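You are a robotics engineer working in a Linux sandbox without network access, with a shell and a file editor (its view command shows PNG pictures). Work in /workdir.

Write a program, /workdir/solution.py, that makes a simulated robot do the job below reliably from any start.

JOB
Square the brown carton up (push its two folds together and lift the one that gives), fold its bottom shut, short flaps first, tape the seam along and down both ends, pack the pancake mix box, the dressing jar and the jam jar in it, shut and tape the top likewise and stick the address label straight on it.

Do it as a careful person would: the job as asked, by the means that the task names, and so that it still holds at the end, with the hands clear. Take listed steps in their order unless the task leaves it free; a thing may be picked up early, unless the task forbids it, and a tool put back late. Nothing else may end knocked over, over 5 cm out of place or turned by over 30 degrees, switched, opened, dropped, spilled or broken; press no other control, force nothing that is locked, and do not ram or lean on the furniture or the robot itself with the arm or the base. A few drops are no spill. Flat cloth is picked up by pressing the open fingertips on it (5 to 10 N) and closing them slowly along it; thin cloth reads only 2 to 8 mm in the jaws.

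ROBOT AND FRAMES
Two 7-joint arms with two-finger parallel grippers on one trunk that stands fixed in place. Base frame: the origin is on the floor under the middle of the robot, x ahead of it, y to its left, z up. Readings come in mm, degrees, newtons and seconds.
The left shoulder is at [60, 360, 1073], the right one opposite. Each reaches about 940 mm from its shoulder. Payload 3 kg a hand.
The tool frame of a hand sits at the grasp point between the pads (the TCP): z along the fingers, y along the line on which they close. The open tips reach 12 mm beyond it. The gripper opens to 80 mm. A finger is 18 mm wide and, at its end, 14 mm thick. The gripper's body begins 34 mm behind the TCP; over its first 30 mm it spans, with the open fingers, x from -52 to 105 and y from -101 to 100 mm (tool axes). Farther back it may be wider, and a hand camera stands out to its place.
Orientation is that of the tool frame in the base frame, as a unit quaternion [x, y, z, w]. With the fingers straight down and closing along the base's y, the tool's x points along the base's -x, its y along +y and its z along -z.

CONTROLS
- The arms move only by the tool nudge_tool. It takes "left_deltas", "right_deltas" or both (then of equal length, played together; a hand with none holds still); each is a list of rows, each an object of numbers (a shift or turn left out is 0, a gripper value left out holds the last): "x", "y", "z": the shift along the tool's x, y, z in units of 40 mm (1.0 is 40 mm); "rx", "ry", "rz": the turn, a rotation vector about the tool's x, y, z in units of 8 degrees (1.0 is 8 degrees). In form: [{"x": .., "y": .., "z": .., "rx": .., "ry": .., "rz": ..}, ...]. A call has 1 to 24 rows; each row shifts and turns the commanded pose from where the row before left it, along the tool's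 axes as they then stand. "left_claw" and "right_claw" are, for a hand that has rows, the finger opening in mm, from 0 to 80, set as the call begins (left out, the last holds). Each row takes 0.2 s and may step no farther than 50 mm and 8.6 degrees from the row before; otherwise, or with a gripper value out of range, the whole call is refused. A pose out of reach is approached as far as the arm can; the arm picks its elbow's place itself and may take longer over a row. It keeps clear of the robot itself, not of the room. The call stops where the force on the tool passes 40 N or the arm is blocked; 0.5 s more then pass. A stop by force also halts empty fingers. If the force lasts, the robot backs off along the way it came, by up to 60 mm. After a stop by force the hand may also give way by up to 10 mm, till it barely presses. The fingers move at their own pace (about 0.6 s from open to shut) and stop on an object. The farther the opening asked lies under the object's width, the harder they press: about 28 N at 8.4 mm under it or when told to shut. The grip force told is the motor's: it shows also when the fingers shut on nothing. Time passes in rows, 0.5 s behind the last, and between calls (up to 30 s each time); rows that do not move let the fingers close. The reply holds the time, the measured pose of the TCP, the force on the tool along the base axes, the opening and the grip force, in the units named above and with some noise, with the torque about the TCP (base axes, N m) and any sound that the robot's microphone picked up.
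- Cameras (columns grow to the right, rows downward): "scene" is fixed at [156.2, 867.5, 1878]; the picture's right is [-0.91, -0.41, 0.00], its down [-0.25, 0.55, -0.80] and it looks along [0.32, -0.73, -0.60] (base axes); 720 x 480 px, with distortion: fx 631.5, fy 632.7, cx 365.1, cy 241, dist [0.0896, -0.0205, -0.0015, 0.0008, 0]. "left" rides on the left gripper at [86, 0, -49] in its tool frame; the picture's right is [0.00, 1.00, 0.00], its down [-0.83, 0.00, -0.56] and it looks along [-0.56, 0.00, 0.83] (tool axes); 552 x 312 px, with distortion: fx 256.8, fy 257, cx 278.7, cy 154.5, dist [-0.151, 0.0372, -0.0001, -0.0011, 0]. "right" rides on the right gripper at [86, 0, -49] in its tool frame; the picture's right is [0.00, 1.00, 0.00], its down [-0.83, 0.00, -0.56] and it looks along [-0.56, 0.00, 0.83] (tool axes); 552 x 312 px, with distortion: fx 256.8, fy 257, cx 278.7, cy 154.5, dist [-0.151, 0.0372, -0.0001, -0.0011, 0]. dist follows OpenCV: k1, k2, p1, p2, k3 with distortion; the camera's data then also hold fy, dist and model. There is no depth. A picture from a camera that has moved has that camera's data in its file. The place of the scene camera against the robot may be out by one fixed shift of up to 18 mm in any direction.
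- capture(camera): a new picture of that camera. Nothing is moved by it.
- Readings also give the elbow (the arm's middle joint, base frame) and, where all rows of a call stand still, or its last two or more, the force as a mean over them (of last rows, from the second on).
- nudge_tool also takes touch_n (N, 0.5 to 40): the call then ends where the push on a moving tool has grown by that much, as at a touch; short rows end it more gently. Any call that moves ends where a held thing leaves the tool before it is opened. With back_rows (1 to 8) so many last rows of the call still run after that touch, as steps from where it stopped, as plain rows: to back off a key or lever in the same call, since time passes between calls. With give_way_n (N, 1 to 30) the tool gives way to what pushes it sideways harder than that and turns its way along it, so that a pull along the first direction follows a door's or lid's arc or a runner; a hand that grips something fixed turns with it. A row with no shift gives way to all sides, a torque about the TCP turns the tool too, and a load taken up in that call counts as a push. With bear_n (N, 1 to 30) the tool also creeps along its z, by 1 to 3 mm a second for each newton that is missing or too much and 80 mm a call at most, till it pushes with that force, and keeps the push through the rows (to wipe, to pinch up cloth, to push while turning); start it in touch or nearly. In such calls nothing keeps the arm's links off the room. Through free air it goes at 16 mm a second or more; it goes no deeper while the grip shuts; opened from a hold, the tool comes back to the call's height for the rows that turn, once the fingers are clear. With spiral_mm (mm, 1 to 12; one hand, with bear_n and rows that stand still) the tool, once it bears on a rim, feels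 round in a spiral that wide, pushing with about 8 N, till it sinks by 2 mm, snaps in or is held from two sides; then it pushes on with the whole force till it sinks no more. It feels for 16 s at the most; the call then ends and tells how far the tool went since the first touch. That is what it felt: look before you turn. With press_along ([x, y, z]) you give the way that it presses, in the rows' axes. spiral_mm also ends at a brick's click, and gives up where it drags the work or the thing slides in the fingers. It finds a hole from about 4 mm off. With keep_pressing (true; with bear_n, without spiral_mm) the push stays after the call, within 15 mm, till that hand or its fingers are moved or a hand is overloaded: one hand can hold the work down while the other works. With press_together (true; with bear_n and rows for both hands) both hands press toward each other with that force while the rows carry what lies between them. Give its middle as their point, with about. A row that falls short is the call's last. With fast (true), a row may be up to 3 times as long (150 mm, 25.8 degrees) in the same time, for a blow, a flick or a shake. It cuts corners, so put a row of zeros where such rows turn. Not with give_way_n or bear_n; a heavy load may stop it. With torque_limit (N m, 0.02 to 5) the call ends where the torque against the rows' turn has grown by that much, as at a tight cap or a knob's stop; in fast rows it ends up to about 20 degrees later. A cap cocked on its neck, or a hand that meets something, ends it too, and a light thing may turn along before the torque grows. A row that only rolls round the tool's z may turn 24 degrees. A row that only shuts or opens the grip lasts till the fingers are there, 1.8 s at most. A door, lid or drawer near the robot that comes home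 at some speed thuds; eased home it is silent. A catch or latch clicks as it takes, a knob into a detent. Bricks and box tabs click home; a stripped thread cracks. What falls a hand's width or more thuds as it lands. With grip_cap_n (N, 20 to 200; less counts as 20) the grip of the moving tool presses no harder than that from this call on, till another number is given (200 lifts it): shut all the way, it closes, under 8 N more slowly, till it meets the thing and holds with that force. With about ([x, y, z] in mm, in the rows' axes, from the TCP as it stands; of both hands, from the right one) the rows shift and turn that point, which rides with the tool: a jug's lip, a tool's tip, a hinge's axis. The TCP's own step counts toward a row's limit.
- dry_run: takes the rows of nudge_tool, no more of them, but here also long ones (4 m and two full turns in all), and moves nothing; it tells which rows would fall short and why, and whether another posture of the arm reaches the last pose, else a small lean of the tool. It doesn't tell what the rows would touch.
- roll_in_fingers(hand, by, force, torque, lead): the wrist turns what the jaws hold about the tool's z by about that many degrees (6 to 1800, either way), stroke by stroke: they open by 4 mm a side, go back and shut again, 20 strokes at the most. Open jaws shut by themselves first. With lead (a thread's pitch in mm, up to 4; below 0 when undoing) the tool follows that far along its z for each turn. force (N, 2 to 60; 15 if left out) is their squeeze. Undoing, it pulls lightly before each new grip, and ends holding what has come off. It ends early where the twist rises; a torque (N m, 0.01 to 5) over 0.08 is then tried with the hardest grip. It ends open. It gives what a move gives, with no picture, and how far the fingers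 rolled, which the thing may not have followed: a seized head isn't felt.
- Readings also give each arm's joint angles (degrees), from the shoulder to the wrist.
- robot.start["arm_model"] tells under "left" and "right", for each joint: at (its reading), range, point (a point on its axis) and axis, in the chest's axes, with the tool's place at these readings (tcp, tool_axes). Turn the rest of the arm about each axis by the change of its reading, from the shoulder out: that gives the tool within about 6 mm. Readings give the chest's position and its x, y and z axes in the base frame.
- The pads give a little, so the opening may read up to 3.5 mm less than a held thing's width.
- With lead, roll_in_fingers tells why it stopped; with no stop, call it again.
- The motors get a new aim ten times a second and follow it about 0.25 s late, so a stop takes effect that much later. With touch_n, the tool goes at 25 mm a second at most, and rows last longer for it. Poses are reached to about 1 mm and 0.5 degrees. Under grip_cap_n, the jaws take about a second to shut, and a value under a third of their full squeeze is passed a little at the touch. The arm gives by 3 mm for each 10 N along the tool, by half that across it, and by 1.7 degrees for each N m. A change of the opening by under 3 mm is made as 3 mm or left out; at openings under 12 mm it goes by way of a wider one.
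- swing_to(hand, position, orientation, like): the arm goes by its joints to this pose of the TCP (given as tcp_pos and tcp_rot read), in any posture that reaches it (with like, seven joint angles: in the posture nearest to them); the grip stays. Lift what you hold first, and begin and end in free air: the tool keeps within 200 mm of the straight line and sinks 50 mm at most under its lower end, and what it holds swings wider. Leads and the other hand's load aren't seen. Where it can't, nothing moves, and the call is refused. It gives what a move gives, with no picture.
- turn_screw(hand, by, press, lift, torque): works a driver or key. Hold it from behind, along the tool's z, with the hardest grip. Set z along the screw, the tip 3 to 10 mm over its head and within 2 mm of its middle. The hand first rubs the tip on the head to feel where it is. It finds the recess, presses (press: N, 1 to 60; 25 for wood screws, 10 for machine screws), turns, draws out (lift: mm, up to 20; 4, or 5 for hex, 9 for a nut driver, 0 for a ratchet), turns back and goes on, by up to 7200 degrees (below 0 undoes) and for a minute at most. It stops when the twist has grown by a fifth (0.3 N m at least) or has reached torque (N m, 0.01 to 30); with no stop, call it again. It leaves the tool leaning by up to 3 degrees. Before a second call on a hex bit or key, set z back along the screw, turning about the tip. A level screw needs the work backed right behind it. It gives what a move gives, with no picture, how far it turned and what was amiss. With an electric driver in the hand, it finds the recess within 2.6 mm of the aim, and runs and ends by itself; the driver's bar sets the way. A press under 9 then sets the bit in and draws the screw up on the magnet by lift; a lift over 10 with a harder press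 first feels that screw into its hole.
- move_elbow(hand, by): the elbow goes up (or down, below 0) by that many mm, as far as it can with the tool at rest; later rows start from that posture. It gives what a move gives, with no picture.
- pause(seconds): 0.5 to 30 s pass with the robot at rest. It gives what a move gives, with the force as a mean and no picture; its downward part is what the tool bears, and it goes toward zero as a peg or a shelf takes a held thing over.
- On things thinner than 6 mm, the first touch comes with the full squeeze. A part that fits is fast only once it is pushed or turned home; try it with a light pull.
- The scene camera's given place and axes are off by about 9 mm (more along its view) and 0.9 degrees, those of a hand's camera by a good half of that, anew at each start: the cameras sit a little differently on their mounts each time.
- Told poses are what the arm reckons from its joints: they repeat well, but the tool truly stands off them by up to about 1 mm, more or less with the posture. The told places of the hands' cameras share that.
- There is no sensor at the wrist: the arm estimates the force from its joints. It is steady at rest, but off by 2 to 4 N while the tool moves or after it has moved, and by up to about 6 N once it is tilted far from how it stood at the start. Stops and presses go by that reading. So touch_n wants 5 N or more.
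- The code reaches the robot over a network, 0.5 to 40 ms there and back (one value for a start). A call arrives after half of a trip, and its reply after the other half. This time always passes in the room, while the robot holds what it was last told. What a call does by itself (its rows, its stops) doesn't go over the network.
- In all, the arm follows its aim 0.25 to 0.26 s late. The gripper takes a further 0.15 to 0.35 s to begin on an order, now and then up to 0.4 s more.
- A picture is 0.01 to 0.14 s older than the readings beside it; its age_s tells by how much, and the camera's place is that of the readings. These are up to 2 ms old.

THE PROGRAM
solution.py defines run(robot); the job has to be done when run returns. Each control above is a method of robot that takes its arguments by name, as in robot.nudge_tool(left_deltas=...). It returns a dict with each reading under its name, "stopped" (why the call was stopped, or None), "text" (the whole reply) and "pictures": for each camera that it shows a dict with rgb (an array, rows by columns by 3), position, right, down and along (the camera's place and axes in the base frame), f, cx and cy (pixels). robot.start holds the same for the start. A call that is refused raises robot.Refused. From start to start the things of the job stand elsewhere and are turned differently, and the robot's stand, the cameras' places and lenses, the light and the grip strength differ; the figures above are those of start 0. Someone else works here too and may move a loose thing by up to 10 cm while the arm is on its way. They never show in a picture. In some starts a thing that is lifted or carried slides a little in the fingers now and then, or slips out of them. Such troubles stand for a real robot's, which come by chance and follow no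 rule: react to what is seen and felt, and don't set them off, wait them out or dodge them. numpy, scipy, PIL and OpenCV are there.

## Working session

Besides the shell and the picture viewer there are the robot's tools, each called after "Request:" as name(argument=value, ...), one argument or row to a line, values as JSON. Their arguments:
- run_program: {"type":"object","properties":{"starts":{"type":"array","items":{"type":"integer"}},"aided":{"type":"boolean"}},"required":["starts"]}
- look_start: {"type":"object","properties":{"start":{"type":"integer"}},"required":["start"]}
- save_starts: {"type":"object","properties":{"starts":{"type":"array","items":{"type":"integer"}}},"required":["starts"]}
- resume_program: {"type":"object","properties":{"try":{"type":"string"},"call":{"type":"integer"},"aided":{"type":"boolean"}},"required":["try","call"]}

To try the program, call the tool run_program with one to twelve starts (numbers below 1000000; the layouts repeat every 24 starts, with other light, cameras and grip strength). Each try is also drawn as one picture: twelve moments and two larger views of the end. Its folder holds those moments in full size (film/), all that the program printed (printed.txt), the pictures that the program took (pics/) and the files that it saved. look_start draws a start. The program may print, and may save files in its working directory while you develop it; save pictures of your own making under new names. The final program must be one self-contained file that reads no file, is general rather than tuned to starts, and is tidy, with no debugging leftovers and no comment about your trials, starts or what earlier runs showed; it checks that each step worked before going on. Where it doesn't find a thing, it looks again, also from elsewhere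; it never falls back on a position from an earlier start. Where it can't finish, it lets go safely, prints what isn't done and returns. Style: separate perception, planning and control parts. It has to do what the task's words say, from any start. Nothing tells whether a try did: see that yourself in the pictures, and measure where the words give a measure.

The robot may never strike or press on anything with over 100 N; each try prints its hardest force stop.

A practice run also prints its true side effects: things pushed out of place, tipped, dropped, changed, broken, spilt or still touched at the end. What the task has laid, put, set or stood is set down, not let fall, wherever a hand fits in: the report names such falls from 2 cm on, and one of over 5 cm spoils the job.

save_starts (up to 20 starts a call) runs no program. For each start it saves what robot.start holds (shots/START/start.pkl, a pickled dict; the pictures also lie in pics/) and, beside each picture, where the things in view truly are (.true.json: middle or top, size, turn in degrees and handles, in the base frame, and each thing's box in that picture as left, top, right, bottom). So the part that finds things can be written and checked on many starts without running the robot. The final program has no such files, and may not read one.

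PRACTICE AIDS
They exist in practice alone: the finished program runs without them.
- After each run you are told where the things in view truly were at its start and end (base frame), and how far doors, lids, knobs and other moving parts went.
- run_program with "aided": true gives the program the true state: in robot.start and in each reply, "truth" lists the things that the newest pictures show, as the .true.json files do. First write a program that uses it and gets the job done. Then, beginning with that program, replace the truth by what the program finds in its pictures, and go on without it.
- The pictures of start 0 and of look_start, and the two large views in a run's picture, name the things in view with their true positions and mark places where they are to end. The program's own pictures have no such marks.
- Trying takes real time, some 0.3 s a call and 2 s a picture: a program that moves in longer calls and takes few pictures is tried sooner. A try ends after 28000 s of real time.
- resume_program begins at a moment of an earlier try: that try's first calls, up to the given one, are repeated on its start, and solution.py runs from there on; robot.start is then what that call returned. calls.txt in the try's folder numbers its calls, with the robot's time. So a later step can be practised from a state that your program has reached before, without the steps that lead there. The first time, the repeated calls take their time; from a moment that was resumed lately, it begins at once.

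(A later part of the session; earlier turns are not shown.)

```bash
cd /workdir && cat src/60_job.py
```

```text
# =============================================================================================
# Control: the job
# =============================================================================================

TRIES = 3


def expect(condition, complaint):
    if not condition:
        raise Trouble(complaint)


def possible(action):
    try:
        action()
    except Trouble:
        return False
    return True


class Job:
    """The steps of the job.  Each looks first, does what is left to do, and checks what came of it."""

    def __init__(self, robot):
        self.body = Body(robot)
        self.room = Room()
        self.mover = Mover(self.body, self.room)
        self.planner = Planner(self.mover.arms, self.room)
        self.eyes = Eyes(self.room)
        self.taken = {}                 # for a hand: what it holds, and where that was taken from with which grasp
        self.holding = False            # whether the left hand holds the flaps shut
        self.gun_home = None

    def steps(self):
        return [('find the things', self.survey), ('square the carton up', self.square_up), ('stand it on its top', self.stand_up),
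                ('shut and tape its bottom', self.close), ('put the tape gun aside', self.return_gun), ('turn the carton over', self.turn_over),
                ('open its top out', self.open_out), ('pack the goods', self.pack), ('raise the top flaps', self.gather),
                ('shut and tape its top', self.close), ('put the tape gun back', self.return_gun), ('stick the label on', self.label)]

    def attempt(self, step):
        """Tries a step till it works.  Returns None, or what stood against it."""
        for _ in range(TRIES):
            try:
                return step()
            except Trouble as trouble:
                complaint = str(trouble)
                note('trouble', trouble)
                self.let_go()
        return complaint

    # ---- looking

    def picture(self, hand='right'):
        """A picture, with the balls of the robot that may hide things in it."""
        picture, (middles, radii) = self.body.picture(hand), self.mover.other_arm(hand)
        fingers = finger_balls(self.body.opening(hand))
        fingers[:, :3] = self.body.pose(hand).outer(fingers[:, :3])
        return dict(picture, hand=hand, hiding=np.vstack([np.column_stack([middles[0], radii]), fingers]))

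    def views(self, target, distance, slant, azimuth=None):
        """Pictures of a target from one place after another."""
        self.park('left')
        azimuth = bearing(self.planner.out_from('right', target)) if azimuth is None else azimuth
        for aside, slanting, farther in OTHER_VIEWS:
            pose = viewpoint(target, azimuth + aside, slant + slanting, distance + farther)
            if possible(lambda: self.mover.reach('right', [pose], claw=80)):
                yield self.picture()

    def find(self, name):
        for picture in self.views(self.room.places[name].p + 50 * Z, 290, 28):
            if self.eyes.locate(name, picture):
                return self.room.places[name]
        raise Trouble('the %s is not to be seen' % name)

    def inspect(self, expected=None, *others):
        """Looks at the carton, which should be as expected, or else like one of the others.  A lying tube is looked into."""
        carton = self.room.carton = expected or self.room.carton
        top = max(solid.corners()[:, 2].max() for solid in carton.solids())
        pictures = []
        for picture in (self.views(carton.pose.at(0, 0, 70), 350, 48, carton.floor().yaw) if carton.lies() and carton.skew > 10
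                        else self.views(carton.pose.at_height(top - 30).p, 330, 20)):
            pictures = pictures[-1:] + [picture]
            if self.eyes.inspect(pictures, others):
                return self.room.carton
        raise Trouble('the carton is not to be seen')

    def approach(self, name, plan, claw):
        """Takes a hand to the start of the path that plan makes for a thing, till the thing is seen to be still there.

        Returns the hand, its path, and how the thing lies off from where the path was made for."""
        places = self.room.places
        self.find(name)
        for _ in range(4):
            (hand, path), before = plan(), places[name]
            self.park(OTHER[hand])
            self.mover.reach(hand, path, (name, CARTON) if self.room.carton.holds(path[-1]) else (name,), claw)
            if self.eyes.locate(name, self.picture(hand)) and places[name].distance_to(before) < 16 and places[name].angle_to(before) < 10:
                places[name] = places[name] if hand == 'right' else before
                return hand, path, places[name] @ before.inverse()
            self.find(name)
        raise Trouble('the %s does not stay where it was seen' % name)

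    def survey(self):
        """Looks round till all things are found, then from all sides to learn how the camera sits."""
        pictures = []
        self.park('left')

        def look(*where):
            if possible(lambda: self.mover.reach('right', [viewpoint(*where)])):
                pictures.append(self.picture())
        for count, (ahead, aside, azimuth) in enumerate(SURVEY_VIEWS, 1):
            look((self.room.places.get(TABLE) or BEFORE_ROBOT).at(ahead, aside, 0), azimuth, 35, 480)
            if count >= 3 and self.eyes.survey(pictures):
                break
        else:
            raise Trouble('not all things are to be seen')
        for azimuth, slant, distance in CALIBRATING_VIEWS:
            look(self.room.carton.pose.p, azimuth, slant, distance)
        self.eyes.calibrate(pictures)

    # ---- getting clear

    def park(self, hand):
        if self.body.aim[hand].distance_to(PARKS[hand]) > 60 and not (hand == 'left' and self.holding):
            expect(self.mover.park(hand), 'the %s hand finds no way back' % hand)

    def take(self, hand, name, grasp, width, claw):
        """Comes down on a thing, grips it and lifts it a little."""
        body = self.body
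        body.go(hand, grasp.raised(35), step=20)
        expect(not body.go(hand, grasp, step=5, touch_n=10), 'the fingers met something beside the %s' % name)
        expect(abs(body.grip(hand, claw) - width) < 5, 'the %s is not in the fingers' % name)
        self.taken[hand] = name, self.room.places.pop(name), grasp, width
        self.mover.loads[hand] = load_balls(name, self.taken[hand][1].inverse() @ grasp)
        body.go(hand, grasp.raised(14), step=5)

    def release(self, hand, height):
        """Opens a hand; what it held is taken to be under it, at this height."""
        name, place, grasp, width = self.taken.pop(hand)
        place = self.body.pose(hand) @ grasp.inverse() @ place
        self.room.places[name] = Pose.upright(place.p, place.yaw).at_height(height)
        self.mover.loads[hand] = NO_LOAD
        self.body.grip(hand, max(width + 14, 50))

    def set_down(self, hand, pose):
        name, place, grasp, _ = self.taken[hand]
        self.body.go(hand, pose.at_height(min(self.body.aim[hand].p[2], pose.p[2] + 30)), step=20)
        expect(self.body.go(hand, pose.raised(-9), step=2, touch_n=8), 'there is nothing under the %s' % name)
        self.release(hand, (pose @ grasp.inverse() @ place).p[2])

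    def put_back(self, hand):
        _, place, grasp, width = self.taken[hand]
        if abs(self.body.opening(hand) - width) < 8:
            if self.body.aim[hand].distance_to(grasp) > 20:
                self.mover.reach(hand, [grasp.raised(100), grasp], step=25)
            self.set_down(hand, grasp)
        else:
            self.release(hand, place.p[2])
        self.body.go(hand, self.body.aim[hand].raised(90), step=20)

    def let_go(self):
        """Puts back what the hands hold and takes them clear."""
        body = self.body
        self.holding = False
        body.rest()
        for hand in ('right', 'left'):
            if hand in self.taken:
                possible(lambda: self.put_back(hand))
            elif body.aim[hand].p[2] < PARKS[hand].p[2] - 30:
                possible(lambda: body.go(hand, body.aim[hand].backed(30).raised(15), body.aim[hand].backed(30).raised(90),
                                         claw=max(30, body.opening(hand)), step=10))
        for hand in HANDS:
            possible(lambda: self.park(hand))

    # ---- the goods

    def loose_goods(self):
        return [name for name in GOODS if not self.room.carton.holds(self.room.places[name])]

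    def carry(self, name, plan):
        """Takes a good and sets it down at the end of the path that plan makes.  If it slips, it is taken again."""
        body, width = self.body, PANCAKE_SIZE[1] if name == PANCAKE else 2 * JAR_RADIUS
        for _ in range(TRIES):
            hand, path, change = self.approach(name, plan, 76)
            try:
                self.take(hand, name, change @ path[1], width, width - 12)
                body.go(hand, *path[2:-1], step=25, swivel=6)
                expect(abs(body.opening(hand) - width) < 5, 'the %s has slipped out of the fingers' % name)
                self.set_down(hand, path[-1])
            except Trouble as trouble:
                note('trouble', trouble)
                self.let_go()
                if name in self.room.places and not self.room.carton.holds(self.find(name)):
                    continue
                return
            body.go(hand, body.aim[hand].at_height(max(pose.p[2] for pose in path)), step=25)
            return
        raise Trouble('the %s cannot be carried' % name)

    def shift(self, wanted, plan, space):
        """Shifts one of the wanted goods as plan says, or else one that is in the hands' way."""
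        planner, places = self.planner, self.room.places
        others = sorted(set(self.loose_goods()) - {wanted[0]}, key=lambda name: places[name].distance_to(places[wanted[0]]))
        choices = [(name, functools.partial(plan, name)) for name in wanted]
        choices += [(name, functools.partial(planner.freeing, name, wanted[0], space)) for name in others]
        for name, choice in choices:
            if possible(choice):
                return self.carry(name, choice)
        raise Trouble('the %s cannot be shifted' % wanted[0])

    def clear(self, space):
        """Sets aside the goods that stand in the working space."""
        planner, places = self.planner, self.room.places
        for _ in range(8):
            wanted = [name for name in self.loose_goods() if planner.in_way(name, places[name], space)]
            if not wanted:
                return
            self.shift(sorted(wanted, key=lambda name: -places[name].p[1]), lambda name: planner.clearing(name, space), space)
        raise Trouble('the goods do not get out of the way')

    def pack(self):
        planner = self.planner
        for name in self.loose_goods():
            self.inspect()
            for _ in range(4):
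                if not possible(lambda: planner.packing(name)):
                    self.shift([name], lambda name: planner.fetching(name, NO_LOAD), NO_LOAD)
            self.carry(name, lambda: planner.packing(name))
            expect(self.room.carton.holds(self.find(name)), 'the %s is not in the carton' % name)

    # ---- the carton

    def make_room(self):
        """Slides the flat carton to where both hands get at its folds, and clears the table round it."""
        body, planner = self.body, self.planner
        for _ in range(4):
            floor = self.room.carton.floor()
            goal = floor if planner.fold_room(floor) >= 4 else planner.fold_start()
            self.clear(planner.working_space(goal))
            if goal is not floor:
                path = riding(flat_press(floor, 3), [floor, floor.toward(goal, 1.05)])
                self.mover.reach('right', [path[0].raised(60)] + path, (CARTON,), 80)
                body.go('right', path[0].raised(8), step=15)
                body.go('right', path[0], step=2)
                body.go('right', path[1], step=5, swivel=1)
                body.go('right', path[1].raised(60))
            if self.inspect(Carton.lying(goal, 2)).floor().distance_to(floor) < 5 and goal is floor:
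                return
        raise Trouble('the flat carton does not slide')

    def lift_fold(self):
        """Both hands push the folds together and raise the right one, till the walls stand square."""
        body, carton, goal = self.body, self.room.carton, self.planner.fold_goal()
        approach, lift = fold_approach(carton.floor(), carton.skew), fold_lift(carton.floor(), goal, carton.skew)
        after = {'left': fold_release(goal), 'right': fold_arc(goal, 90, 133)}
        for hand in ('right', 'left'):
            self.mover.reach(hand, approach[hand] + lift[hand] + after[hand], (CARTON,), 30)
        self.room.carton = carton.sheared(45)
        body.move({hand: path[1:2] for hand, path in approach.items()}, step=20)
        body.move({hand: path[2:] for hand, path in approach.items()}, step=4)
        body.move({hand: path[:1] for hand, path in lift.items()}, step=2)
        expect(carton.skew > 10 or all(body.force(hand) @ goal.y * SIDES[hand] > 5 for hand in HANDS), 'the fingers have missed the folds')
        body.move(lift, step=5, swivel=2)
        self.room.carton = Carton.lying(goal, 90)
        expect(body.force('right')[2] > 4, 'the fold has not come up')
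        body.go('left', *after['left'][:2], step=3)
        body.go('left', *after['left'][2:])

    def square_up(self):
        """The creases are bent well past square, since they spring back."""
        body = self.body
        if self.room.carton.skew > 10:
            self.inspect()
        if self.room.carton.skew < 10:
            self.make_room()
        if self.room.carton.skew < 75:
            self.lift_fold()
        else:
            touch = fold_arc(self.room.carton.floor(), self.room.carton.skew, 133)
            self.mover.reach('right', [touch[0].raised(60)] + touch, (CARTON,), 30)
            body.go('right', touch[0].raised(10), step=10)
        floor = self.room.carton.floor()
        body.go('right', *fold_arc(floor, self.room.carton.skew, 133), step=4)
        body.rest(6)
        back = fold_arc(floor, 130, 92)
        body.go('right', *back, step=5)
        body.go('right', back[-1].moved(30 * Z - 8 * floor.y))
        expect(abs(self.inspect(Carton.lying(floor, 90)).skew - 90) < 7, 'the carton is not square')

    def stand_up(self):
        body, carton = self.body, self.room.carton
        if carton.stands():
            self.inspect()
            return
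        poses = standing_up(carton, self.planner.site())
        paths = ([pinch.moved(carton.pose.z * 45)] + riding(pinch, [carton.pose] + poses)
                 for pinch in (flap_pinch(carton, aside, camera) for aside in (20, 40, 60) for camera in (1, -1)))
        path = self.planner.best(paths, CARTON, hand='left')
        self.park('right')
        self.mover.reach('left', path, (CARTON,), 30)
        body.go('left', path[1], step=8)
        expect(1 < body.grip('left', 0) < 7, 'the flap is not in the fingers')
        body.go('left', *path[2:-1], step=15, swivel=4)
        body.go('left', path[-1], step=2)
        expect(body.opening('left') > 1, 'the carton has slipped out of the fingers')
        self.room.carton = carton.changed(pose=poses[-1].raised(1.5))
        body.grip('left', 30)
        body.go('left', path[-1].raised(60))
        self.inspect()

    def press_along(self, hand, above, path, step=5):
        """Comes down on the first pose of a path and follows it."""
        self.body.go(hand, *above, step=10)
        self.body.go(hand, path[0], step=2)
        self.body.go(hand, *path[1:], step=step)

    def ride_flap(self, above, path):
        self.mover.reach('right', above + path, (CARTON,), 0)
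        self.press_along('right', above, path)

    def centre(self):
        """Slides the standing carton to its site, if it has wandered off and has a flap up to take it by."""
        body = self.body
        for _ in range(3):
            carton = self.room.carton
            goal = self.planner.site().at_height(carton.pose.p[2])
            if np.all(np.abs(goal.inner(carton.pose.p)) < (10, 18, 1)) and goal.angle_to(carton.pose) < 3.5 or abs(carton.upper[RIGHT]) > 25:
                return
            path = self.planner.best((flap_slide(carton, goal, camera) for camera in (1, -1)), CARTON)
            self.mover.reach('right', path, (CARTON,), 30)
            body.go('right', path[1], step=8)
            expect(1 < body.grip('right', 0) < 7, 'the flap is not in the fingers')
            body.go('right', *path[2:], step=5, swivel=2)
            body.grip('right', 30)
            body.go('right', path[-1].backed(50))
            self.inspect(carton.changed(pose=goal))

    def fold_short_flaps(self):
        for wall in (FAR, NEAR):
            if self.room.carton.upper[wall] < 35:
                above, fold, leaving = short_folding(self.room.carton, wall)
                self.ride_flap(above, fold)
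                self.body.go('right', *leaving, step=8)
                expect(self.inspect(self.room.carton.with_flap(wall, 55)).upper[wall] > 35, 'a short flap has not folded')

    def fold_left_flap(self):
        """The right hand holds the short flaps down till the left flap lies over them."""
        body, mover, carton = self.body, self.mover, self.room.carton
        (hold, _), first = short_hold(carton, 90), carton.upper[LEFT]
        if first < 35:
            mover.reach('right', [hold.raised(90), hold], (CARTON,), 80)
            body.go('right', hold.raised(65))
            for pose, opening in (short_hold(carton, angle) for angle in (54, 60, 66, 73, 81, 90)):
                body.go('right', pose, claw=opening, step=4)
            self.room.carton = carton.with_flap(FAR, 90).with_flap(NEAR, 90)
        fold, rest = long_folding(carton, 'left', first, max(45, first)), long_folding(carton, 'left', max(45, first), 85)
        above = [fold[0].raised(20).moved(carton.pose.y * 60), fold[0].raised(20), fold[0].raised(9)]
        mover.reach('left', above + fold, (CARTON,), 0, later=rest + [seam_press(carton), side_press(carton)])
        self.press_along('left', above[1:], fold)
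        if first < 35:
            body.go('right', hold.backed(25), step=5)
            body.go('right', hold.backed(150))
        body.go('left', *rest, step=5)
        self.room.carton = self.room.carton.with_flap(LEFT, 85)

    def fold_long_flaps(self):
        """The flaps shut together, so that neither comes down on the other's fingertips.  The left hand ends astride the seam."""
        self.fold_left_flap()
        body, carton = self.body, self.room.carton
        fold, together = long_folding(carton, 'right', carton.upper[RIGHT], 55), {hand: long_folding(carton, hand, 55, 90) for hand in HANDS}
        above = [fold[0].raised(40), fold[0].raised(9)]
        self.mover.reach('right', above + fold + together['right'], (CARTON,), 0)
        self.press_along('right', above, fold)
        body.go('left', *long_folding(carton, 'left', 85, 55), step=5)
        body.move(together, step=5)
        body.go('left', seam_press(carton), claw=30, step=3, swivel=4)
        body.go('right', together['right'][-1].raised(12), step=4)
        body.go('right', together['right'][-1].backed(110))
        self.holding = True
        expect(self.inspect(carton.changed(upper=SHUT)).upper == SHUT, 'the flaps are not shut')

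    def close(self):
        self.stage_gun()
        self.inspect()
        self.centre()
        self.fold_short_flaps()
        self.centre()
        self.fold_long_flaps()
        self.tape()

    def tip(self):
        """Both hands squeeze the carton between its long walls and give it a quarter turn."""
        body, carton, site = self.body, self.room.carton, self.planner.site()
        down, inward, turning, outward, up = parts = quarter_turn(carton, site)
        self.mover.reach_both({hand: [pose for paths in parts for pose in paths[hand]] for hand in HANDS}, (CARTON,), {'left': 0, 'right': 80})
        body.move(down, step=20)
        body.move(inward, step=2)
        st(self, 'squeezed')
        expect((body.force('left') - body.force('right')) @ carton.pose.y > 14, 'the fingers have missed the walls')
        body.move(turning, step=7, swivel=3)
        st(self, 'turned')
        body.move(outward, step=3)
        body.move(up)
        self.inspect(tipped(carton, site), carton)

    def turn_over(self):
        carton = self.room.carton
        self.inspect(carton, *([] if carton.lower == SHUT else [tipped(carton, self.planner.site())]))
        for _ in range(4):
            if self.room.carton.lower != SHUT:
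                self.clear(self.planner.working_space())
                self.tip()
        expect(self.room.carton.lower == SHUT, 'the carton does not turn over')

    def push_flaps(self, above, pairs):
        """Both hands come down beside two opposite flaps and push them at once, so that the carton stays put."""
        paths = by_hand(pairs)
        self.mover.reach_both({hand: [path[0].raised(above)] + path for hand, path in paths.items()}, (CARTON,),
                              dict.fromkeys(HANDS, 50))
        self.body.move(paths, step=8)
        self.body.move({hand: [path[-1].raised(above)] for hand, path in paths.items()})

    def open_out(self):
        """Sets the goods ready, then bends the long flaps far out to let the hand in."""
        planner = self.planner
        self.centre()
        space = planner.working_space()
        for name in GOODS * 2:
            place, fetch = self.room.places[name], functools.partial(planner.fetching, space=space)
            if not planner.takeable(name, place, 6) or not planner.packable(name, place, 4) and possible(lambda: fetch(name)):
                self.shift([name], fetch, space)
        self.clear(space)
        carton = self.inspect()
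        self.push_flaps(50, [long_spread(carton, angle) for angle in np.r_[span(14, -135, 10), -135, -135, span(-120, -30, 15)]])
        carton = self.inspect(carton.with_flap(LEFT, -68).with_flap(RIGHT, -68))
        expect(max(carton.upper[LEFT], carton.upper[RIGHT]) < -55, 'the long flaps are not open wide')

    def gather(self):
        carton = self.inspect()
        first = min(carton.upper[LEFT], carton.upper[RIGHT]) - 12
        pairs = [long_gather(carton, angle) for angle in np.r_[span(first, 18, 10), span(8, -22, 10)]]
        beside = {hand: pose.moved(carton.pose.y * SIDES[hand] * 22) for hand, pose in pairs[0].items()}
        self.push_flaps(70, [beside] + pairs)
        carton = self.inspect(carton.with_flap(LEFT, -6).with_flap(RIGHT, -6))
        expect(min(carton.upper[LEFT], carton.upper[RIGHT]) > -18, 'the long flaps have not come up')

    # ---- taping

    def slide_gun(self, plan):
        _, path, change = self.approach(GUN, lambda: self.planner.gun_dragging(plan()), 44)
        start = self.room.places[GUN]
        self.gun_home = self.gun_home or start
        self.press_along('right', [change @ path[1]], [change @ path[2]] + path[3:-1], step=4)
        self.room.places[GUN] = path[-2] @ (change @ path[2]).inverse() @ start
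        self.body.go('right', path[-1], step=15)

    def stage_gun(self):
        """Slides the gun to where its handle can be taken."""
        for _ in range(5):
            if self.planner.grip_room(self.find(GUN)) >= 0:
                return
            self.slide_gun(self.planner.gun_fetching)
        raise Trouble('the tape gun does not come within reach')

    def take_gun(self):
        places = self.room.places
        self.stage_gun()
        self.approach(GUN, lambda: ('right', [(places[GUN] @ GUN_HOLD).raised(by) for by in (90, 0, 110)]), 50)
        self.gun_home, grip = self.gun_home or places[GUN], places[GUN] @ GUN_HOLD
        self.take('right', GUN, grip, HANDLE_WIDTH, 0)
        snap(self, 'lifted')
        self.body.go('right', grip.raised(100), step=20)

    def return_gun(self):
        places = self.room.places
        for _ in range(5):
            if self.find(GUN).distance_to(self.gun_home) < 20 and places[GUN].angle_to(self.gun_home) < 12:
                return
            self.slide_gun(lambda: self.planner.gun_slide(self.gun_home) or between(places[GUN], self.gun_home))
        raise Trouble('the tape gun does not go back to its place')

    def tape(self):
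        body, mover = self.body, self.mover
        carton = self.room.carton
        self.take_gun()
        lid = carton.lid()
        far, top, near = ([gun_pose(lid, *stop) @ GUN_HOLD for stop in track] for track in tape_track())
        cut = [gun_pose(lid, *stop) @ GUN_HOLD for stop in cutting_track()]
        start = far[0].moved(lid.x * 15)
        mover.reach('right', [start.raised(100), start] + far + top[:5], (CARTON,), step=25, later=top[5:] + near + cut)
        snap(self, 'above')
        body.sounds.clear()
        self.press_along('right', [start, far[0].moved(lid.x * 8)], far, step=3)
        snap(self, 'far')
        body.go('right', *top[:5], step=4)
        aside = side_press(carton)
        body.go('left', body.aim['left'].raised(15), step=5)
        body.go('left', body.aim['left'].moved(lid.y * 40 + Z * 30), aside.raised(35), claw=40)
        self.press_along('left', [aside.raised(14)], [aside] * 2)
        body.go('right', *top[5:], step=5, swivel=2)
        snap(self, 'top')
        body.go('right', *near, step=3, swivel=3)
        snap(self, 'near')
        body.go('right', *cut, step=6, swivel=3)
        for ahead in range(8, 22, 2):
            if 'snap' not in body.sounds:
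                body.go('right', cut[-1].moved(lid.x * ahead), step=2)
        snap(self, 'cut')
        body.go('right', cut[-1].moved(-lid.x * 25), step=5)
        body.go('right', cut[-1].moved(-lid.x * 25 - lid.y * 170).at_height(1080), step=20)
        body.go('left', aside.moved(lid.y * 30 + Z * 60))
        self.holding = False
        self.park('left')
        expect('snap' in body.sounds, 'the tape is not cut')
        self.put_back('right')

    # ---- labelling

    def label_path(self):
        """The peeling path, with the camera on a side that also suits the laying."""
        feeder, lid = self.room.places[FEEDER], self.room.carton.lid()
        arm, solids = self.mover.arms['right'], self.room.solids(FEEDER, CARTON)
        camera = max((-1, 1), key=lambda camera: min(arm.best_rating(path, solids, finger_balls(0))
                                                     for path in (label_peeling(feeder, camera), label_laying(lid, camera))))
        return 'right', label_peeling(feeder, camera)

    def label(self):
        body = self.body
        lid = self.inspect().lid()
        _, peel, change = self.approach(FEEDER, self.label_path, 50)
        path = label_laying(lid, np.sign(peel[0].x @ self.room.places[FEEDER].y))
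        body.go('right', change @ peel[1], step=5)
        body.grip('right', 0)
        body.go('right', *(change @ pose for pose in peel[2:]), step=5)
        snap(self, 'peeled')
        self.mover.loads['right'] = LABEL_BALLS
        self.mover.reach('right', path, (CARTON, *GOODS), step=15)
        self.mover.loads['right'] = NO_LOAD
        snap(self, 'over')
        body.go('right', *path[1:], step=4)
        body.go('right', path[-1].raised(4), claw=12)
        body.rest(1)
        body.go('right', path[-1].raised(4).backed(40), step=3)
        body.go('right', path[-1].raised(70).backed(40))
        self.press_label(lid)

    def press_label(self, lid):
        stops = span(48, -48, 16)
        self.mover.reach('right', [label_dab(lid, stops[0], -50), label_dab(lid, stops[-1], 0)], (CARTON,), 24)
        for along in stops:
            self.press_along('right', [label_dab(lid, along, -8)], [label_dab(lid, along, depth) for depth in (5, 5, -8)])
        self.body.go('right', label_dab(lid, stops[-1], -80))
        self.inspect()


def run(robot):
    job = Job(robot)
    steps = job.steps()
    for done, (_, step) in enumerate(steps):
        complaint = job.attempt(step)
        if complaint:
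            print('Stopped because %s.  Not done: %s.' % (complaint, '; '.join(task for task, _ in steps[done:])))
            return
    job.let_go()
```

```bash
cd /workdir && cat src/10_geometry.py src/15_things.py src/20_pictures.py
```

```text
"""Square up a flat carton, tape its bottom, pack three goods, tape its top and label it.

Parts: geometry, perception, planning, control.  Units: mm, degrees, newtons; base frame.
"""
import functools
import itertools
import math

import cv2
import numpy as np

# =============================================================================================
# Geometry
# =============================================================================================

X, Y, Z = np.eye(3)
HANDS = ('left', 'right')
OTHER = {'left': 'right', 'right': 'left'}


class Trouble(Exception):
    """A step did not work out."""


def vec(*values):
    return np.array(values, float)


def unit(v):
    return np.asarray(v, float) / np.linalg.norm(v)


def level(v):
    return vec(v[0], v[1], 0)


def sin(degrees):
    return math.sin(math.radians(degrees))


def cos(degrees):
    return math.cos(math.radians(degrees))


def wrap(degrees, period=360):
    return (degrees + period / 2) % period - period / 2


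def ramp(x, xs, ys):
    return float(np.interp(x, xs, ys))


def span(first, last, step):
    return np.linspace(first, last, 1 + max(1, math.ceil(abs(last - first) / step)))


def heading(degrees):
    return vec(cos(degrees), sin(degrees), 0)


def bearing(v):
    return math.degrees(math.atan2(v[1], v[0]))


def from_rotvec(radians):
    return cv2.Rodrigues(np.asarray(radians, float))[0]


def to_rotvec(R):
    return cv2.Rodrigues(np.ascontiguousarray(R))[0].ravel()


def turn(axis, degrees):
    return from_rotvec(unit(axis) * math.radians(degrees))


def axes(z, x):
    """The rotation with this z axis whose x axis is nearest to x."""
    z = unit(z)
    x = unit(x - z * (z @ x))
    return np.column_stack([x, np.cross(z, x), z])


def leaning(camera_side, degrees):
    """Fingers down, the camera toward camera_side and raised by leaning the hand away from it."""
    side = unit(level(camera_side))
    return axes(side * sin(degrees) - Z * cos(degrees), side * cos(degrees) + Z * sin(degrees))


DOWN = leaning(-X, 0)


class Pose:
    """A place and an orientation."""

    def __init__(self, p, R=np.eye(3)):
        self.p, self.R = np.asarray(p, float), R

    @staticmethod
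    def upright(p, yaw):
        return Pose(p, turn(Z, yaw))

    @staticmethod
    def touching(point, R, tip):
        """The pose with orientation R whose own point tip lies at point."""
        return Pose(point - R @ tip, R)

    x = property(lambda self: self.R[:, 0])
    y = property(lambda self: self.R[:, 1])
    z = property(lambda self: self.R[:, 2])
    yaw = property(lambda self: bearing(self.x))

    def __matmul__(self, other):
        return Pose(self.p + self.R @ other.p, self.R @ other.R)

    def inverse(self):
        return Pose(-self.R.T @ self.p, self.R.T)

    def at(self, x, y, z):
        return self.p + self.R @ (x, y, z)

    def outer(self, points):
        return np.asarray(points) @ self.R.T + self.p

    def inner(self, points):
        return (np.asarray(points) - self.p) @ self.R

    def moved(self, shift):
        return Pose(self.p + shift, self.R)

    def raised(self, by):
        return self.moved(Z * by)

    def at_height(self, z):
        return self.raised(z - self.p[2])

    def backed(self, by):
        return self.moved(-self.z * by)

    def angle_to(self, other):
        return math.degrees(np.linalg.norm(to_rotvec(self.R.T @ other.R)))

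    def distance_to(self, other):
        return float(np.linalg.norm(self.p - other.p))

    def toward(self, other, share):
        return Pose(self.p + (other.p - self.p) * share, self.R @ from_rotvec(to_rotvec(self.R.T @ other.R) * share))


def subdivide(paths, step, swivel):
    """Fills in equally long lists of poses, in step with each other; their first poses are left out."""
    filled = [[] for _ in paths]
    for k in range(1, len(paths[0])):
        count = max(max(1, math.ceil(path[k - 1].distance_to(path[k]) / step - 1e-3),
                        math.ceil(path[k - 1].angle_to(path[k]) / swivel - 1e-3)) for path in paths)
        for path, out in zip(paths, filled):
            out += [path[k - 1].toward(path[k], i / count) for i in range(1, count + 1)]
    return filled


class Solid:
    """A block: the pose of its middle and its size.  Fingers and loads may come close to a support."""

    def __init__(self, pose, size, support=False):
        self.pose, self.half, self.support = pose, np.asarray(size, float) / 2, support

    def placed(self, pose):
        return Solid(pose @ self.pose, 2 * self.half, self.support)

    def corners(self):
        return self.pose.outer(np.array(list(itertools.product((-1, 1), repeat=3))) * self.half)

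    def distance(self, points):
        out = np.abs(self.pose.inner(points)) - self.half
        return np.linalg.norm(np.maximum(out, 0), axis=-1) + np.minimum(out.max(axis=-1), 0)

    def surface(self, spacing=25):
        """Points all over the block's faces."""
        ticks = [np.linspace(-h, h, 1 + math.ceil(2 * h / spacing)) for h in self.half]
        grid = np.stack(np.meshgrid(*ticks), -1).reshape(-1, 3)
        return self.pose.outer(grid[(np.abs(grid) >= self.half - 1e-6).any(axis=1)])


def block(x, y, z, support=False):
    """The solid between these limits along each axis."""
    limits = np.array([x, y, z], float)
    return Solid(Pose(limits.mean(axis=1)), np.abs(limits[:, 1] - limits[:, 0]), support)


def clearance(points, solids, radii=0):
    """The least distance from balls to solids, along the last axis of the balls."""
    least = np.full(np.shape(points)[:-2], 999.0)
    for solid in solids:
        least = np.minimum(least, (solid.distance(points) - radii).min(axis=-1, initial=999))
    return least


# ---------------------------------------------------------------------------------------------
# The shapes of the things
# ---------------------------------------------------------------------------------------------

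CARD, LENGTH, WIDTH, FLAP = 3.5, 210, 150, 75.5
LONG_HINGE, SHORT_HINGE = 50.5, 47.0            # from the middle of the walls
RIGHT, FAR, LEFT, NEAR = range(4)               # the walls; left and right are the long ones
ON_FLAPS, ON_BOTTOM = LONG_HINGE + FLAP, LONG_HINGE + CARD / 2      # height of the middle over the table
SHUT = (90, 90, 90, 90)


class Carton:
    """The carton: x along its long walls, y across them, z toward the flaps that are worked on."""

    def __init__(self, pose, upper=(0, 0, 0, 0), lower=(0, 0, 0, 0), skew=90):
        self.pose, self.upper, self.lower, self.skew = pose, tuple(upper), tuple(lower), skew

    def changed(self, **values):
        return Carton(**{**vars(self), **values})

    def with_flap(self, wall, angle):
        return self.changed(upper=[angle if k == wall else old for k, old in enumerate(self.upper)])

    @staticmethod
    def lying(floor, skew):
        """The carton on the long wall whose middle is floor, with its z toward -x of floor."""
        return Carton(floor @ Pose((0, -cos(skew) * WIDTH / 2, sin(skew) * WIDTH / 2 + CARD), np.column_stack([-Y, Z, -X])), skew=skew)

    def sheared(self, skew):
        return Carton.lying(self.floor(), skew) if self.lies() else self.changed(skew=skew)

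    def stands(self):
        return self.pose.z[2] > 0.5

    def lies(self):
        return self.pose.y[2] > 0.5

    def floor(self):
        """The frame on the table under a lying carton."""
        return self.pose @ Carton.lying(Pose((0, 0, 0)), self.skew).pose.inverse()

    def lid(self):
        """The frame in the middle of the upper face of the shut carton."""
        return self.pose @ Pose((0, 0, ON_BOTTOM))

    def wall(self, k):
        """The middle of a wall: y outward, z along the tube."""
        ring = [X * x * LENGTH / 2 + heading(self.skew) * y * WIDTH / 2 for x, y in ((-1, -1), (1, -1), (1, 1), (-1, 1))]
        along = unit(ring[(k + 1) % 4] - ring[k])
        outward = np.cross(along, Z)
        middle = (ring[k] + ring[(k + 1) % 4]) / 2 + outward * CARD / 2
        return self.pose @ Pose(middle, np.column_stack([-along, outward, Z]))

    def flap(self, k, angle=None, end=1):
        """The middle of a flap's hinge: y along its outer face's normal, z toward its free edge."""
        angle = (self.upper if end > 0 else self.lower)[k] if angle is None else angle
        hinge = SHORT_HINGE if k % 2 else LONG_HINGE
        return self.wall(k) @ Pose((0, 0, end * hinge), turn(Y, 90 - 90 * end) @ turn(X, angle))

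    def holds(self, place):
        return self.lower == SHUT and (np.abs(self.pose.inner(place.p)[:2]) < (LENGTH / 2, WIDTH / 2)).all()

    def solids(self):
        plates = []
        for k in range(4):
            half, hinge = (WIDTH / 2, SHORT_HINGE) if k % 2 else (LENGTH / 2, LONG_HINGE)
            plates.append(block((-half, half), (-CARD / 2, CARD / 2), (-hinge, hinge)).placed(self.wall(k)))
            plates += [block((2 - half, half - 2), (-CARD / 2, CARD / 2), (0, FLAP)).placed(self.flap(k, end=end))
                       for end in (1, -1)]
        return plates


# The other things have their frame on the table under their middle.
PANCAKE, DRESSING, JAM, GUN, FEEDER, LABEL, LEAFLET, TABLE, CARTON = (
    'pancake mix box', 'dressing jar', 'jam jar', 'tape gun', 'label feeder', 'label', 'leaflet', 'table', 'carton')
GOODS = (PANCAKE, DRESSING, JAM)
PANCAKE_SIZE, JAR_RADIUS, JAR_HEIGHT = (105, 54, 42), 25, 65
GUN_HUB, GUN_ROLLER, GUN_GRIP = vec(37.5, 12.5, 53), vec(141.5, -49, 27), vec(-42, -17, 29)
ROLLER_RADIUS, HANDLE_WIDTH = 12.5, 22
FEEDER_HEIGHT, LABEL_LENGTH, LABEL_WIDTH = 75, 114, 76
LABEL_END = vec(-83, 0, FEEDER_HEIGHT)          # the middle of the label's free end, in the feeder's frame
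TABLE_DEPTH, TABLE_WIDTH = 499, 935             # x of the table points from its near edge to the wall
BEFORE_ROBOT = Pose((780, -260, 740))           # where the table is looked for, at the height of its top
JAR_SHAPE = [Solid(Pose((0, 0, JAR_HEIGHT / 2), turn(Z, angle)), (2 * JAR_RADIUS, 26, JAR_HEIGHT)) for angle in (0, 60, 120)]
SHAPES = {
    PANCAKE: [Solid(Pose((0, 0, PANCAKE_SIZE[2] / 2)), PANCAKE_SIZE)],
    DRESSING: JAR_SHAPE,
    JAM: JAR_SHAPE,
    GUN: [Solid(Pose(GUN_HUB * (1, 1, 0) + 28 * Z, turn(Z, angle)), (106, 54, 56)) for angle in (0, 60, 120)]
    + [block((-153, -20), (-29, -5), (12, 46)), block((70, 154), (-62, -18), (0, 54))],
    FEEDER: [block((-59, 59), (-60, 60), (0, FEEDER_HEIGHT)), block((-84, 0), (-38, 38), (FEEDER_HEIGHT - 3, FEEDER_HEIGHT + 3))],
    LEAFLET: [Solid(Pose((-14, 0, 145), turn(Y, 19.5)), (14, 420, 310)), block((-68, 68), (-210, 210), (0, 25))],
    TABLE: [block((-TABLE_DEPTH / 2, TABLE_DEPTH / 2), (-TABLE_WIDTH / 2, TABLE_WIDTH / 2), (-60, 0), support=True),
            block((TABLE_DEPTH / 2, 900), (-2000, 2000), (-740, 1500))],
}


class Room:
    """What is known to stand where."""

    def __init__(self):
        self.places = {}
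        self.carton = None

    def solids(self, *but):
        found = [solid.placed(pose) for name, pose in self.places.items() if name not in but for solid in SHAPES[name]]
        return found + (self.carton.solids() if self.carton and CARTON not in but else [])


# =============================================================================================
# Perception: pictures, and outlines that are fitted to them
# =============================================================================================

GREY, BROWN, YELLOW, GREEN, RED, ORANGE, WHITE, DARK, CREAM, ANY = range(10)
COLOURS = {             # hue, saturation, and brightness against the table's: limits for none, full, full, none
    GREY: (None, (-1, 0, 0.09, 0.16), (0.4, 0.6, 1.25, 1.5)),
    BROWN: ((14, 23, 42, 50), (0.22, 0.33, 0.72, 0.85), (0.1, 0.25, 8, 9)),
    YELLOW: ((37, 43, 76, 84), (0.17, 0.27, 1, 2), (0.6, 0.9, 8, 9)),
    GREEN: ((70, 90, 150, 170), (0.08, 0.18, 1, 2), (0.1, 0.25, 8, 9)),
    RED: ((-25, -14, 10, 18), (0.3, 0.45, 1, 2), (0.3, 0.6, 8, 9)),
    ORANGE: ((14, 21, 38, 45), (0.5, 0.62, 1, 2), (0.5, 0.8, 8, 9)),
    WHITE: (None, (-1, 0, 0.1, 0.2), (1.05, 1.25, 8, 9)),
    DARK: (None, (-1, 0, 0.3, 0.5), (-1, 0, 0.6, 0.8)),
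    CREAM: (None, (0, 0.04, 0.25, 0.35), (0.8, 1.05, 8, 9)),
    ANY: (None, None, None),
}


def shifted(pose, change, about=None):
    """A pose shifted along x and y and turned about the upright through a point."""
    about, spin = pose.p if about is None else about, turn(Z, change[2])
    return Pose(about + spin @ (pose.p - about) + level(change), spin @ pose.R)


class Outline:
    """Points on the edges of faces, each with the edge's direction, the way into the face and the face's colour."""

    def __init__(self, points, along, inward, colours):
        self.points, self.along, self.inward, self.colours = points, along, inward, colours

    @staticmethod
    def join(outlines):
        return Outline(*(np.concatenate(parts) for parts in zip(*(vars(outline).values() for outline in outlines))))

    @staticmethod
    def lines(corners, colour, spacing=9, normal=Z):
        """Edges from corner to corner, anticlockwise round a face."""
        edges = []
        for a, b in zip(np.array(corners[:-1], float), np.array(corners[1:], float)):
            count = max(2, round(np.linalg.norm(b - a) / spacing))
            along = np.tile(unit(b - a), (count, 1))
            edges.append(Outline(a + np.outer((np.arange(count) + 0.5) / count, b - a), along, np.cross(normal, along), np.full(count, colour)))
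        return Outline.join(edges)

    @staticmethod
    def rectangle(x, y, z, colour, spacing=9):
        return Outline.lines([(x[i], y[j], z) for i, j in ((0, 0), (1, 0), (1, 1), (0, 1), (0, 0))], colour, spacing)

    @staticmethod
    def circle(middle, radius, colour, count=28):
        outward = np.array([heading(360 * k / count) for k in range(count)])
        return Outline(middle + radius * outward, np.cross(Z, outward), -outward, np.full(count, colour))

    def placed(self, pose):
        return Outline(pose.outer(self.points), self.along @ pose.R.T, self.inward @ pose.R.T, self.colours)

    def part(self, chosen):
        return Outline(*(values[chosen] for values in vars(self).values()))


class View:
    """A picture of a hand's camera, with its colours measured against the table's grey."""

    def __init__(self, picture, mount, table_points):
        left, _, right = np.linalg.svd(np.column_stack([picture[axis] for axis in ('right', 'down', 'along')]))
        self.told = Pose(picture['position'], left @ right)
        self.camera = self.told @ mount
        self.focus, self.middle = vec(picture['f'], picture['fy']), vec(picture['cx'], picture['cy'])
        self.lens = picture['dist']
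        self.rgb = cv2.GaussianBlur(picture['rgb'].astype(np.float32), (0, 0), 0.7)
        self.clear = self.mask(picture['hiding'])
        self.rgb /= self.table_colour(table_points)
        hue, saturation, brightness = cv2.split(cv2.cvtColor(self.rgb, cv2.COLOR_RGB2HSV))
        self.shares = np.ones((len(COLOURS), *hue.shape), np.float32) * self.clear
        for colour, limits in COLOURS.items():
            for values, limit in zip((wrap(hue), saturation, brightness), limits):
                self.shares[colour] *= np.interp(values, limit, (0, 1, 1, 0)) if limit else 1

    def project(self, points, camera=None):
        local = (camera or self.camera).inner(points)
        flat = np.clip(local[..., :2] / np.maximum(local[..., 2:], 1), -3, 3)
        x, y, (k1, k2, p1, p2, k3) = flat[..., 0], flat[..., 1], self.lens
        r = x * x + y * y
        radial = 1 + r * (k1 + r * (k2 + r * k3))
        bent = np.stack([x * radial + 2 * p1 * x * y + p2 * (r + 2 * x * x), y * radial + p1 * (r + 2 * y * y) + 2 * p2 * x * y], -1)
        return bent * self.focus + self.middle

    def scale(self, points):
        """Pixels to the mm."""
        return self.focus[0] / np.maximum((points - self.camera.p) @ self.camera.z, 40)

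    def mask(self, balls):
        """1 where the picture is not hidden by these balls."""
        clear = np.zeros(self.rgb.shape[:2], np.float32)
        clear[3:-3, 3:-3] = 1
        for ball in balls[self.camera.inner(balls[:, :3])[:, 2] > balls[:, 3]]:
            rim = Pose(ball[:3], axes(ball[:3] - self.camera.p, self.camera.y)).outer(Outline.circle(0 * Z, ball[3] + 2, ANY).points)
            cv2.fillPoly(clear, [self.project(rim).astype(np.int32)], 0)
        return clear

    def pixel(self, uv):
        return (np.clip(uv[..., 1] + 0.5, 0, self.rgb.shape[0] - 1).astype(int),
                np.clip(uv[..., 0] + 0.5, 0, self.rgb.shape[1] - 1).astype(int))

    def share(self, colour, uv):
        return self.shares[(colour, *self.pixel(uv))]

    def table_colour(self, points):
        """The table is the coolest of the light surfaces at these points."""
        pixels = self.pixel(self.project(points))
        colours = self.rgb[pixels][self.clear[pixels] > 0] + 1
        if len(colours) < 30:
            colours = self.rgb[self.clear > 0][::50] + 1
        colours = colours[colours[:, 1] > 0.6 * np.percentile(colours[:, 1], 75)]
        coolness = colours[:, 2] / colours[:, 0]
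        return np.median(colours[coolness >= np.percentile(coolness, 95) - 0.06], axis=0)

    def shows(self, points, solids):
        """Which points are in the picture and not behind a solid."""
        shown = self.share(ANY, self.project(points)) > 0
        for solid in solids:
            start = solid.pose.inner(points)
            sight = solid.pose.inner(self.camera.p) - start + 1e-9
            cuts = np.array([(side * (solid.half - 0.6) - start) / sight for side in (-1, 1)])
            enters, leaves = cuts.min(axis=0).max(axis=1), cuts.max(axis=0).min(axis=1)
            shown &= (enters > leaves) | (leaves < 0) | (enters > 1)
        return shown

    def weights(self, points):
        """Edges that fall together in the picture share one weight."""
        uv = self.project(points).astype(np.float32)
        return 1 / np.exp(-np.square(uv[:, None] - uv).sum(axis=-1) / 50).sum(axis=1)

    def trace(self, points, along, inward):
        """Where edge points lie in the picture, and the ways out of their faces there."""
        uv = self.project(points)
        direction = self.project(points + along) - uv
        normal = direction[..., ::-1] * (1, -1) / (np.linalg.norm(direction, axis=-1, keepdims=True) + 1e-9)
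        return uv, normal * np.where((normal * (self.project(points + inward) - uv)).sum(axis=-1, keepdims=True) > 0, -1, 1)

    def evidence(self, points, along, inward, colours, slack):
        """How much each edge point has its colour within and another one without, slack mm from it."""
        uv, normal = self.trace(points, along, inward)
        across = normal * np.maximum(1.6, slack * self.scale(points))[..., None]
        within, without = self.rgb[self.pixel(uv - across)], self.rgb[self.pixel(uv + across)]
        contrast = np.abs(within - without).sum(axis=-1) / (within + without + 0.2).sum(axis=-1)
        return self.share(colours, uv - across) * self.share(ANY, uv + across) * np.tanh(contrast / 0.1)

    def unevenness(self, points):
        """How much the colours at some points of one face differ."""
        colours = self.rgb[self.pixel(self.project(points))]
        usual = np.median(colours, axis=0) if len(points) else np.ones(3)
        return np.tanh((np.abs(colours - usual).sum(axis=1) / usual.sum() / 0.25) ** 2) @ self.weights(points)

    def edges(self, outline, reach):
        """For each edge point the clearest edge within reach pixels: its place, its normal and how clear it is."""
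        uv, normal = self.trace(outline.points, outline.along, outline.inward)
        offsets = np.arange(-reach - 3, reach + 3.1, 0.5)
        line = uv[:, None] + normal[:, None] * offsets[:, None]
        profile = sum(cv2.remap(self.rgb, (line + normal[:, None, ::-1] * (aside, -aside)).astype(np.float32), None, cv2.INTER_LINEAR)
                      for aside in (-1.5, 0, 1.5))
        slope = np.linalg.norm(profile[:, 2:] - profile[:, :-2], axis=-1) / 3
        before, peak, after = slope[:, 4:-6], slope[:, 5:-5], slope[:, 6:-4]
        clearness = np.tanh(peak / 0.08) * (peak >= np.maximum(before, after)) * self.share(outline.colours[:, None], line[:, 2:-10])
        best = (np.arange(len(uv)), (clearness * (1 - 0.4 * (offsets[6:-6] / reach) ** 2)).argmax(axis=1))
        finer = (after - before)[best] / (4 * (2 * peak - before - after)[best] + 1e-9)
        return uv + normal * (offsets[6:-6][best[1]] + np.clip(finer, -0.25, 0.25))[:, None], normal, clearness[best]


def search(sights, about, shifts, turns, step):
    """The change (x, y, turn about a point) with which a thing suits the views best.

    sights lists each view with the thing's outline and the weights of its points; step is that of the shifts."""
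    changes = np.array([(*shift[:2], angle) for shift in shifts for angle in turns], float)
    steps = vec(step, step, turns[1] - turns[0] if len(turns) > 1 else 0)
    around = np.unique(np.array(list(itertools.product((-1, 0, 1), repeat=3))) * (steps > 0), axis=0)

    def suits(changes):
        spins, total = np.array([turn(Z, angle).T for angle in changes[:, 2]]), 0
        for view, outline, weights in sights:
            points, along, inward = np.stack([outline.points - about, outline.along, outline.inward])[:, None] @ spins
            points = points + about + (changes * (1, 1, 0))[:, None]
            total += (view.evidence(points, along, inward, outline.colours, 0.8 * steps[0]) * weights).sum(axis=1)
        return total
    while True:
        scores = np.concatenate([suits(changes[first:first + 2000]) for first in range(0, len(changes), 2000)])
        changes = changes[np.argsort(-scores)[:24]]
        if steps[0] <= 2.5:
            return changes[0]
        steps /= 2
        changes = np.unique((changes[:, None] + around * steps).reshape(-1, 3), axis=0)


def adjust(model, spreads, views, shown, reaches=(4, 3, 2, 2)):
    """Fits the changes of a model to the edges in the views, and tells for each view which edge points agree.

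    model(changes) gives the outline and the cameras; shown tells which of its points each view shows."""
    changes, spreads = np.zeros(len(spreads)), np.array(spreads, float)
    used = [k for k in range(len(views)) if shown[k].any()]
    for reach in reaches if used else ():
        outline, cameras = model(changes)
        for view, camera in zip(views, cameras):
            view.camera = camera
        found = [views[k].edges(outline.part(shown[k]), reach) for k in used]
        places, normals, clearness = (np.concatenate(parts) for parts in zip(*found))

        def misses(changes):
            outline, cameras = model(changes)
            return ((np.vstack([views[k].project(outline.points[shown[k]], cameras[k]) for k in used]) - places) * normals).sum(axis=1)
        miss = misses(changes)
        slopes = np.column_stack([misses(changes + 0.1 * one) - miss for one in np.eye(len(changes))]) / 0.1
        step = np.zeros(len(changes))
        for width in (reach, reach / 2, reach / 3, reach / 3):
            weights = clearness / (1 + ((miss + slopes @ step) / width) ** 2) ** 2
            step = -np.linalg.solve(slopes.T * weights @ slopes + np.diag(4 / spreads ** 2),
                                    slopes.T * weights @ miss + 4 * changes / spreads ** 2)
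        changes = changes + step
    agreeing = np.zeros(np.shape(shown), bool)
    if used:
        agreeing[np.array(shown)] = (clearness > 0.3) & (np.abs(miss + slopes @ step) < 1.5)
    return changes, agreeing
```

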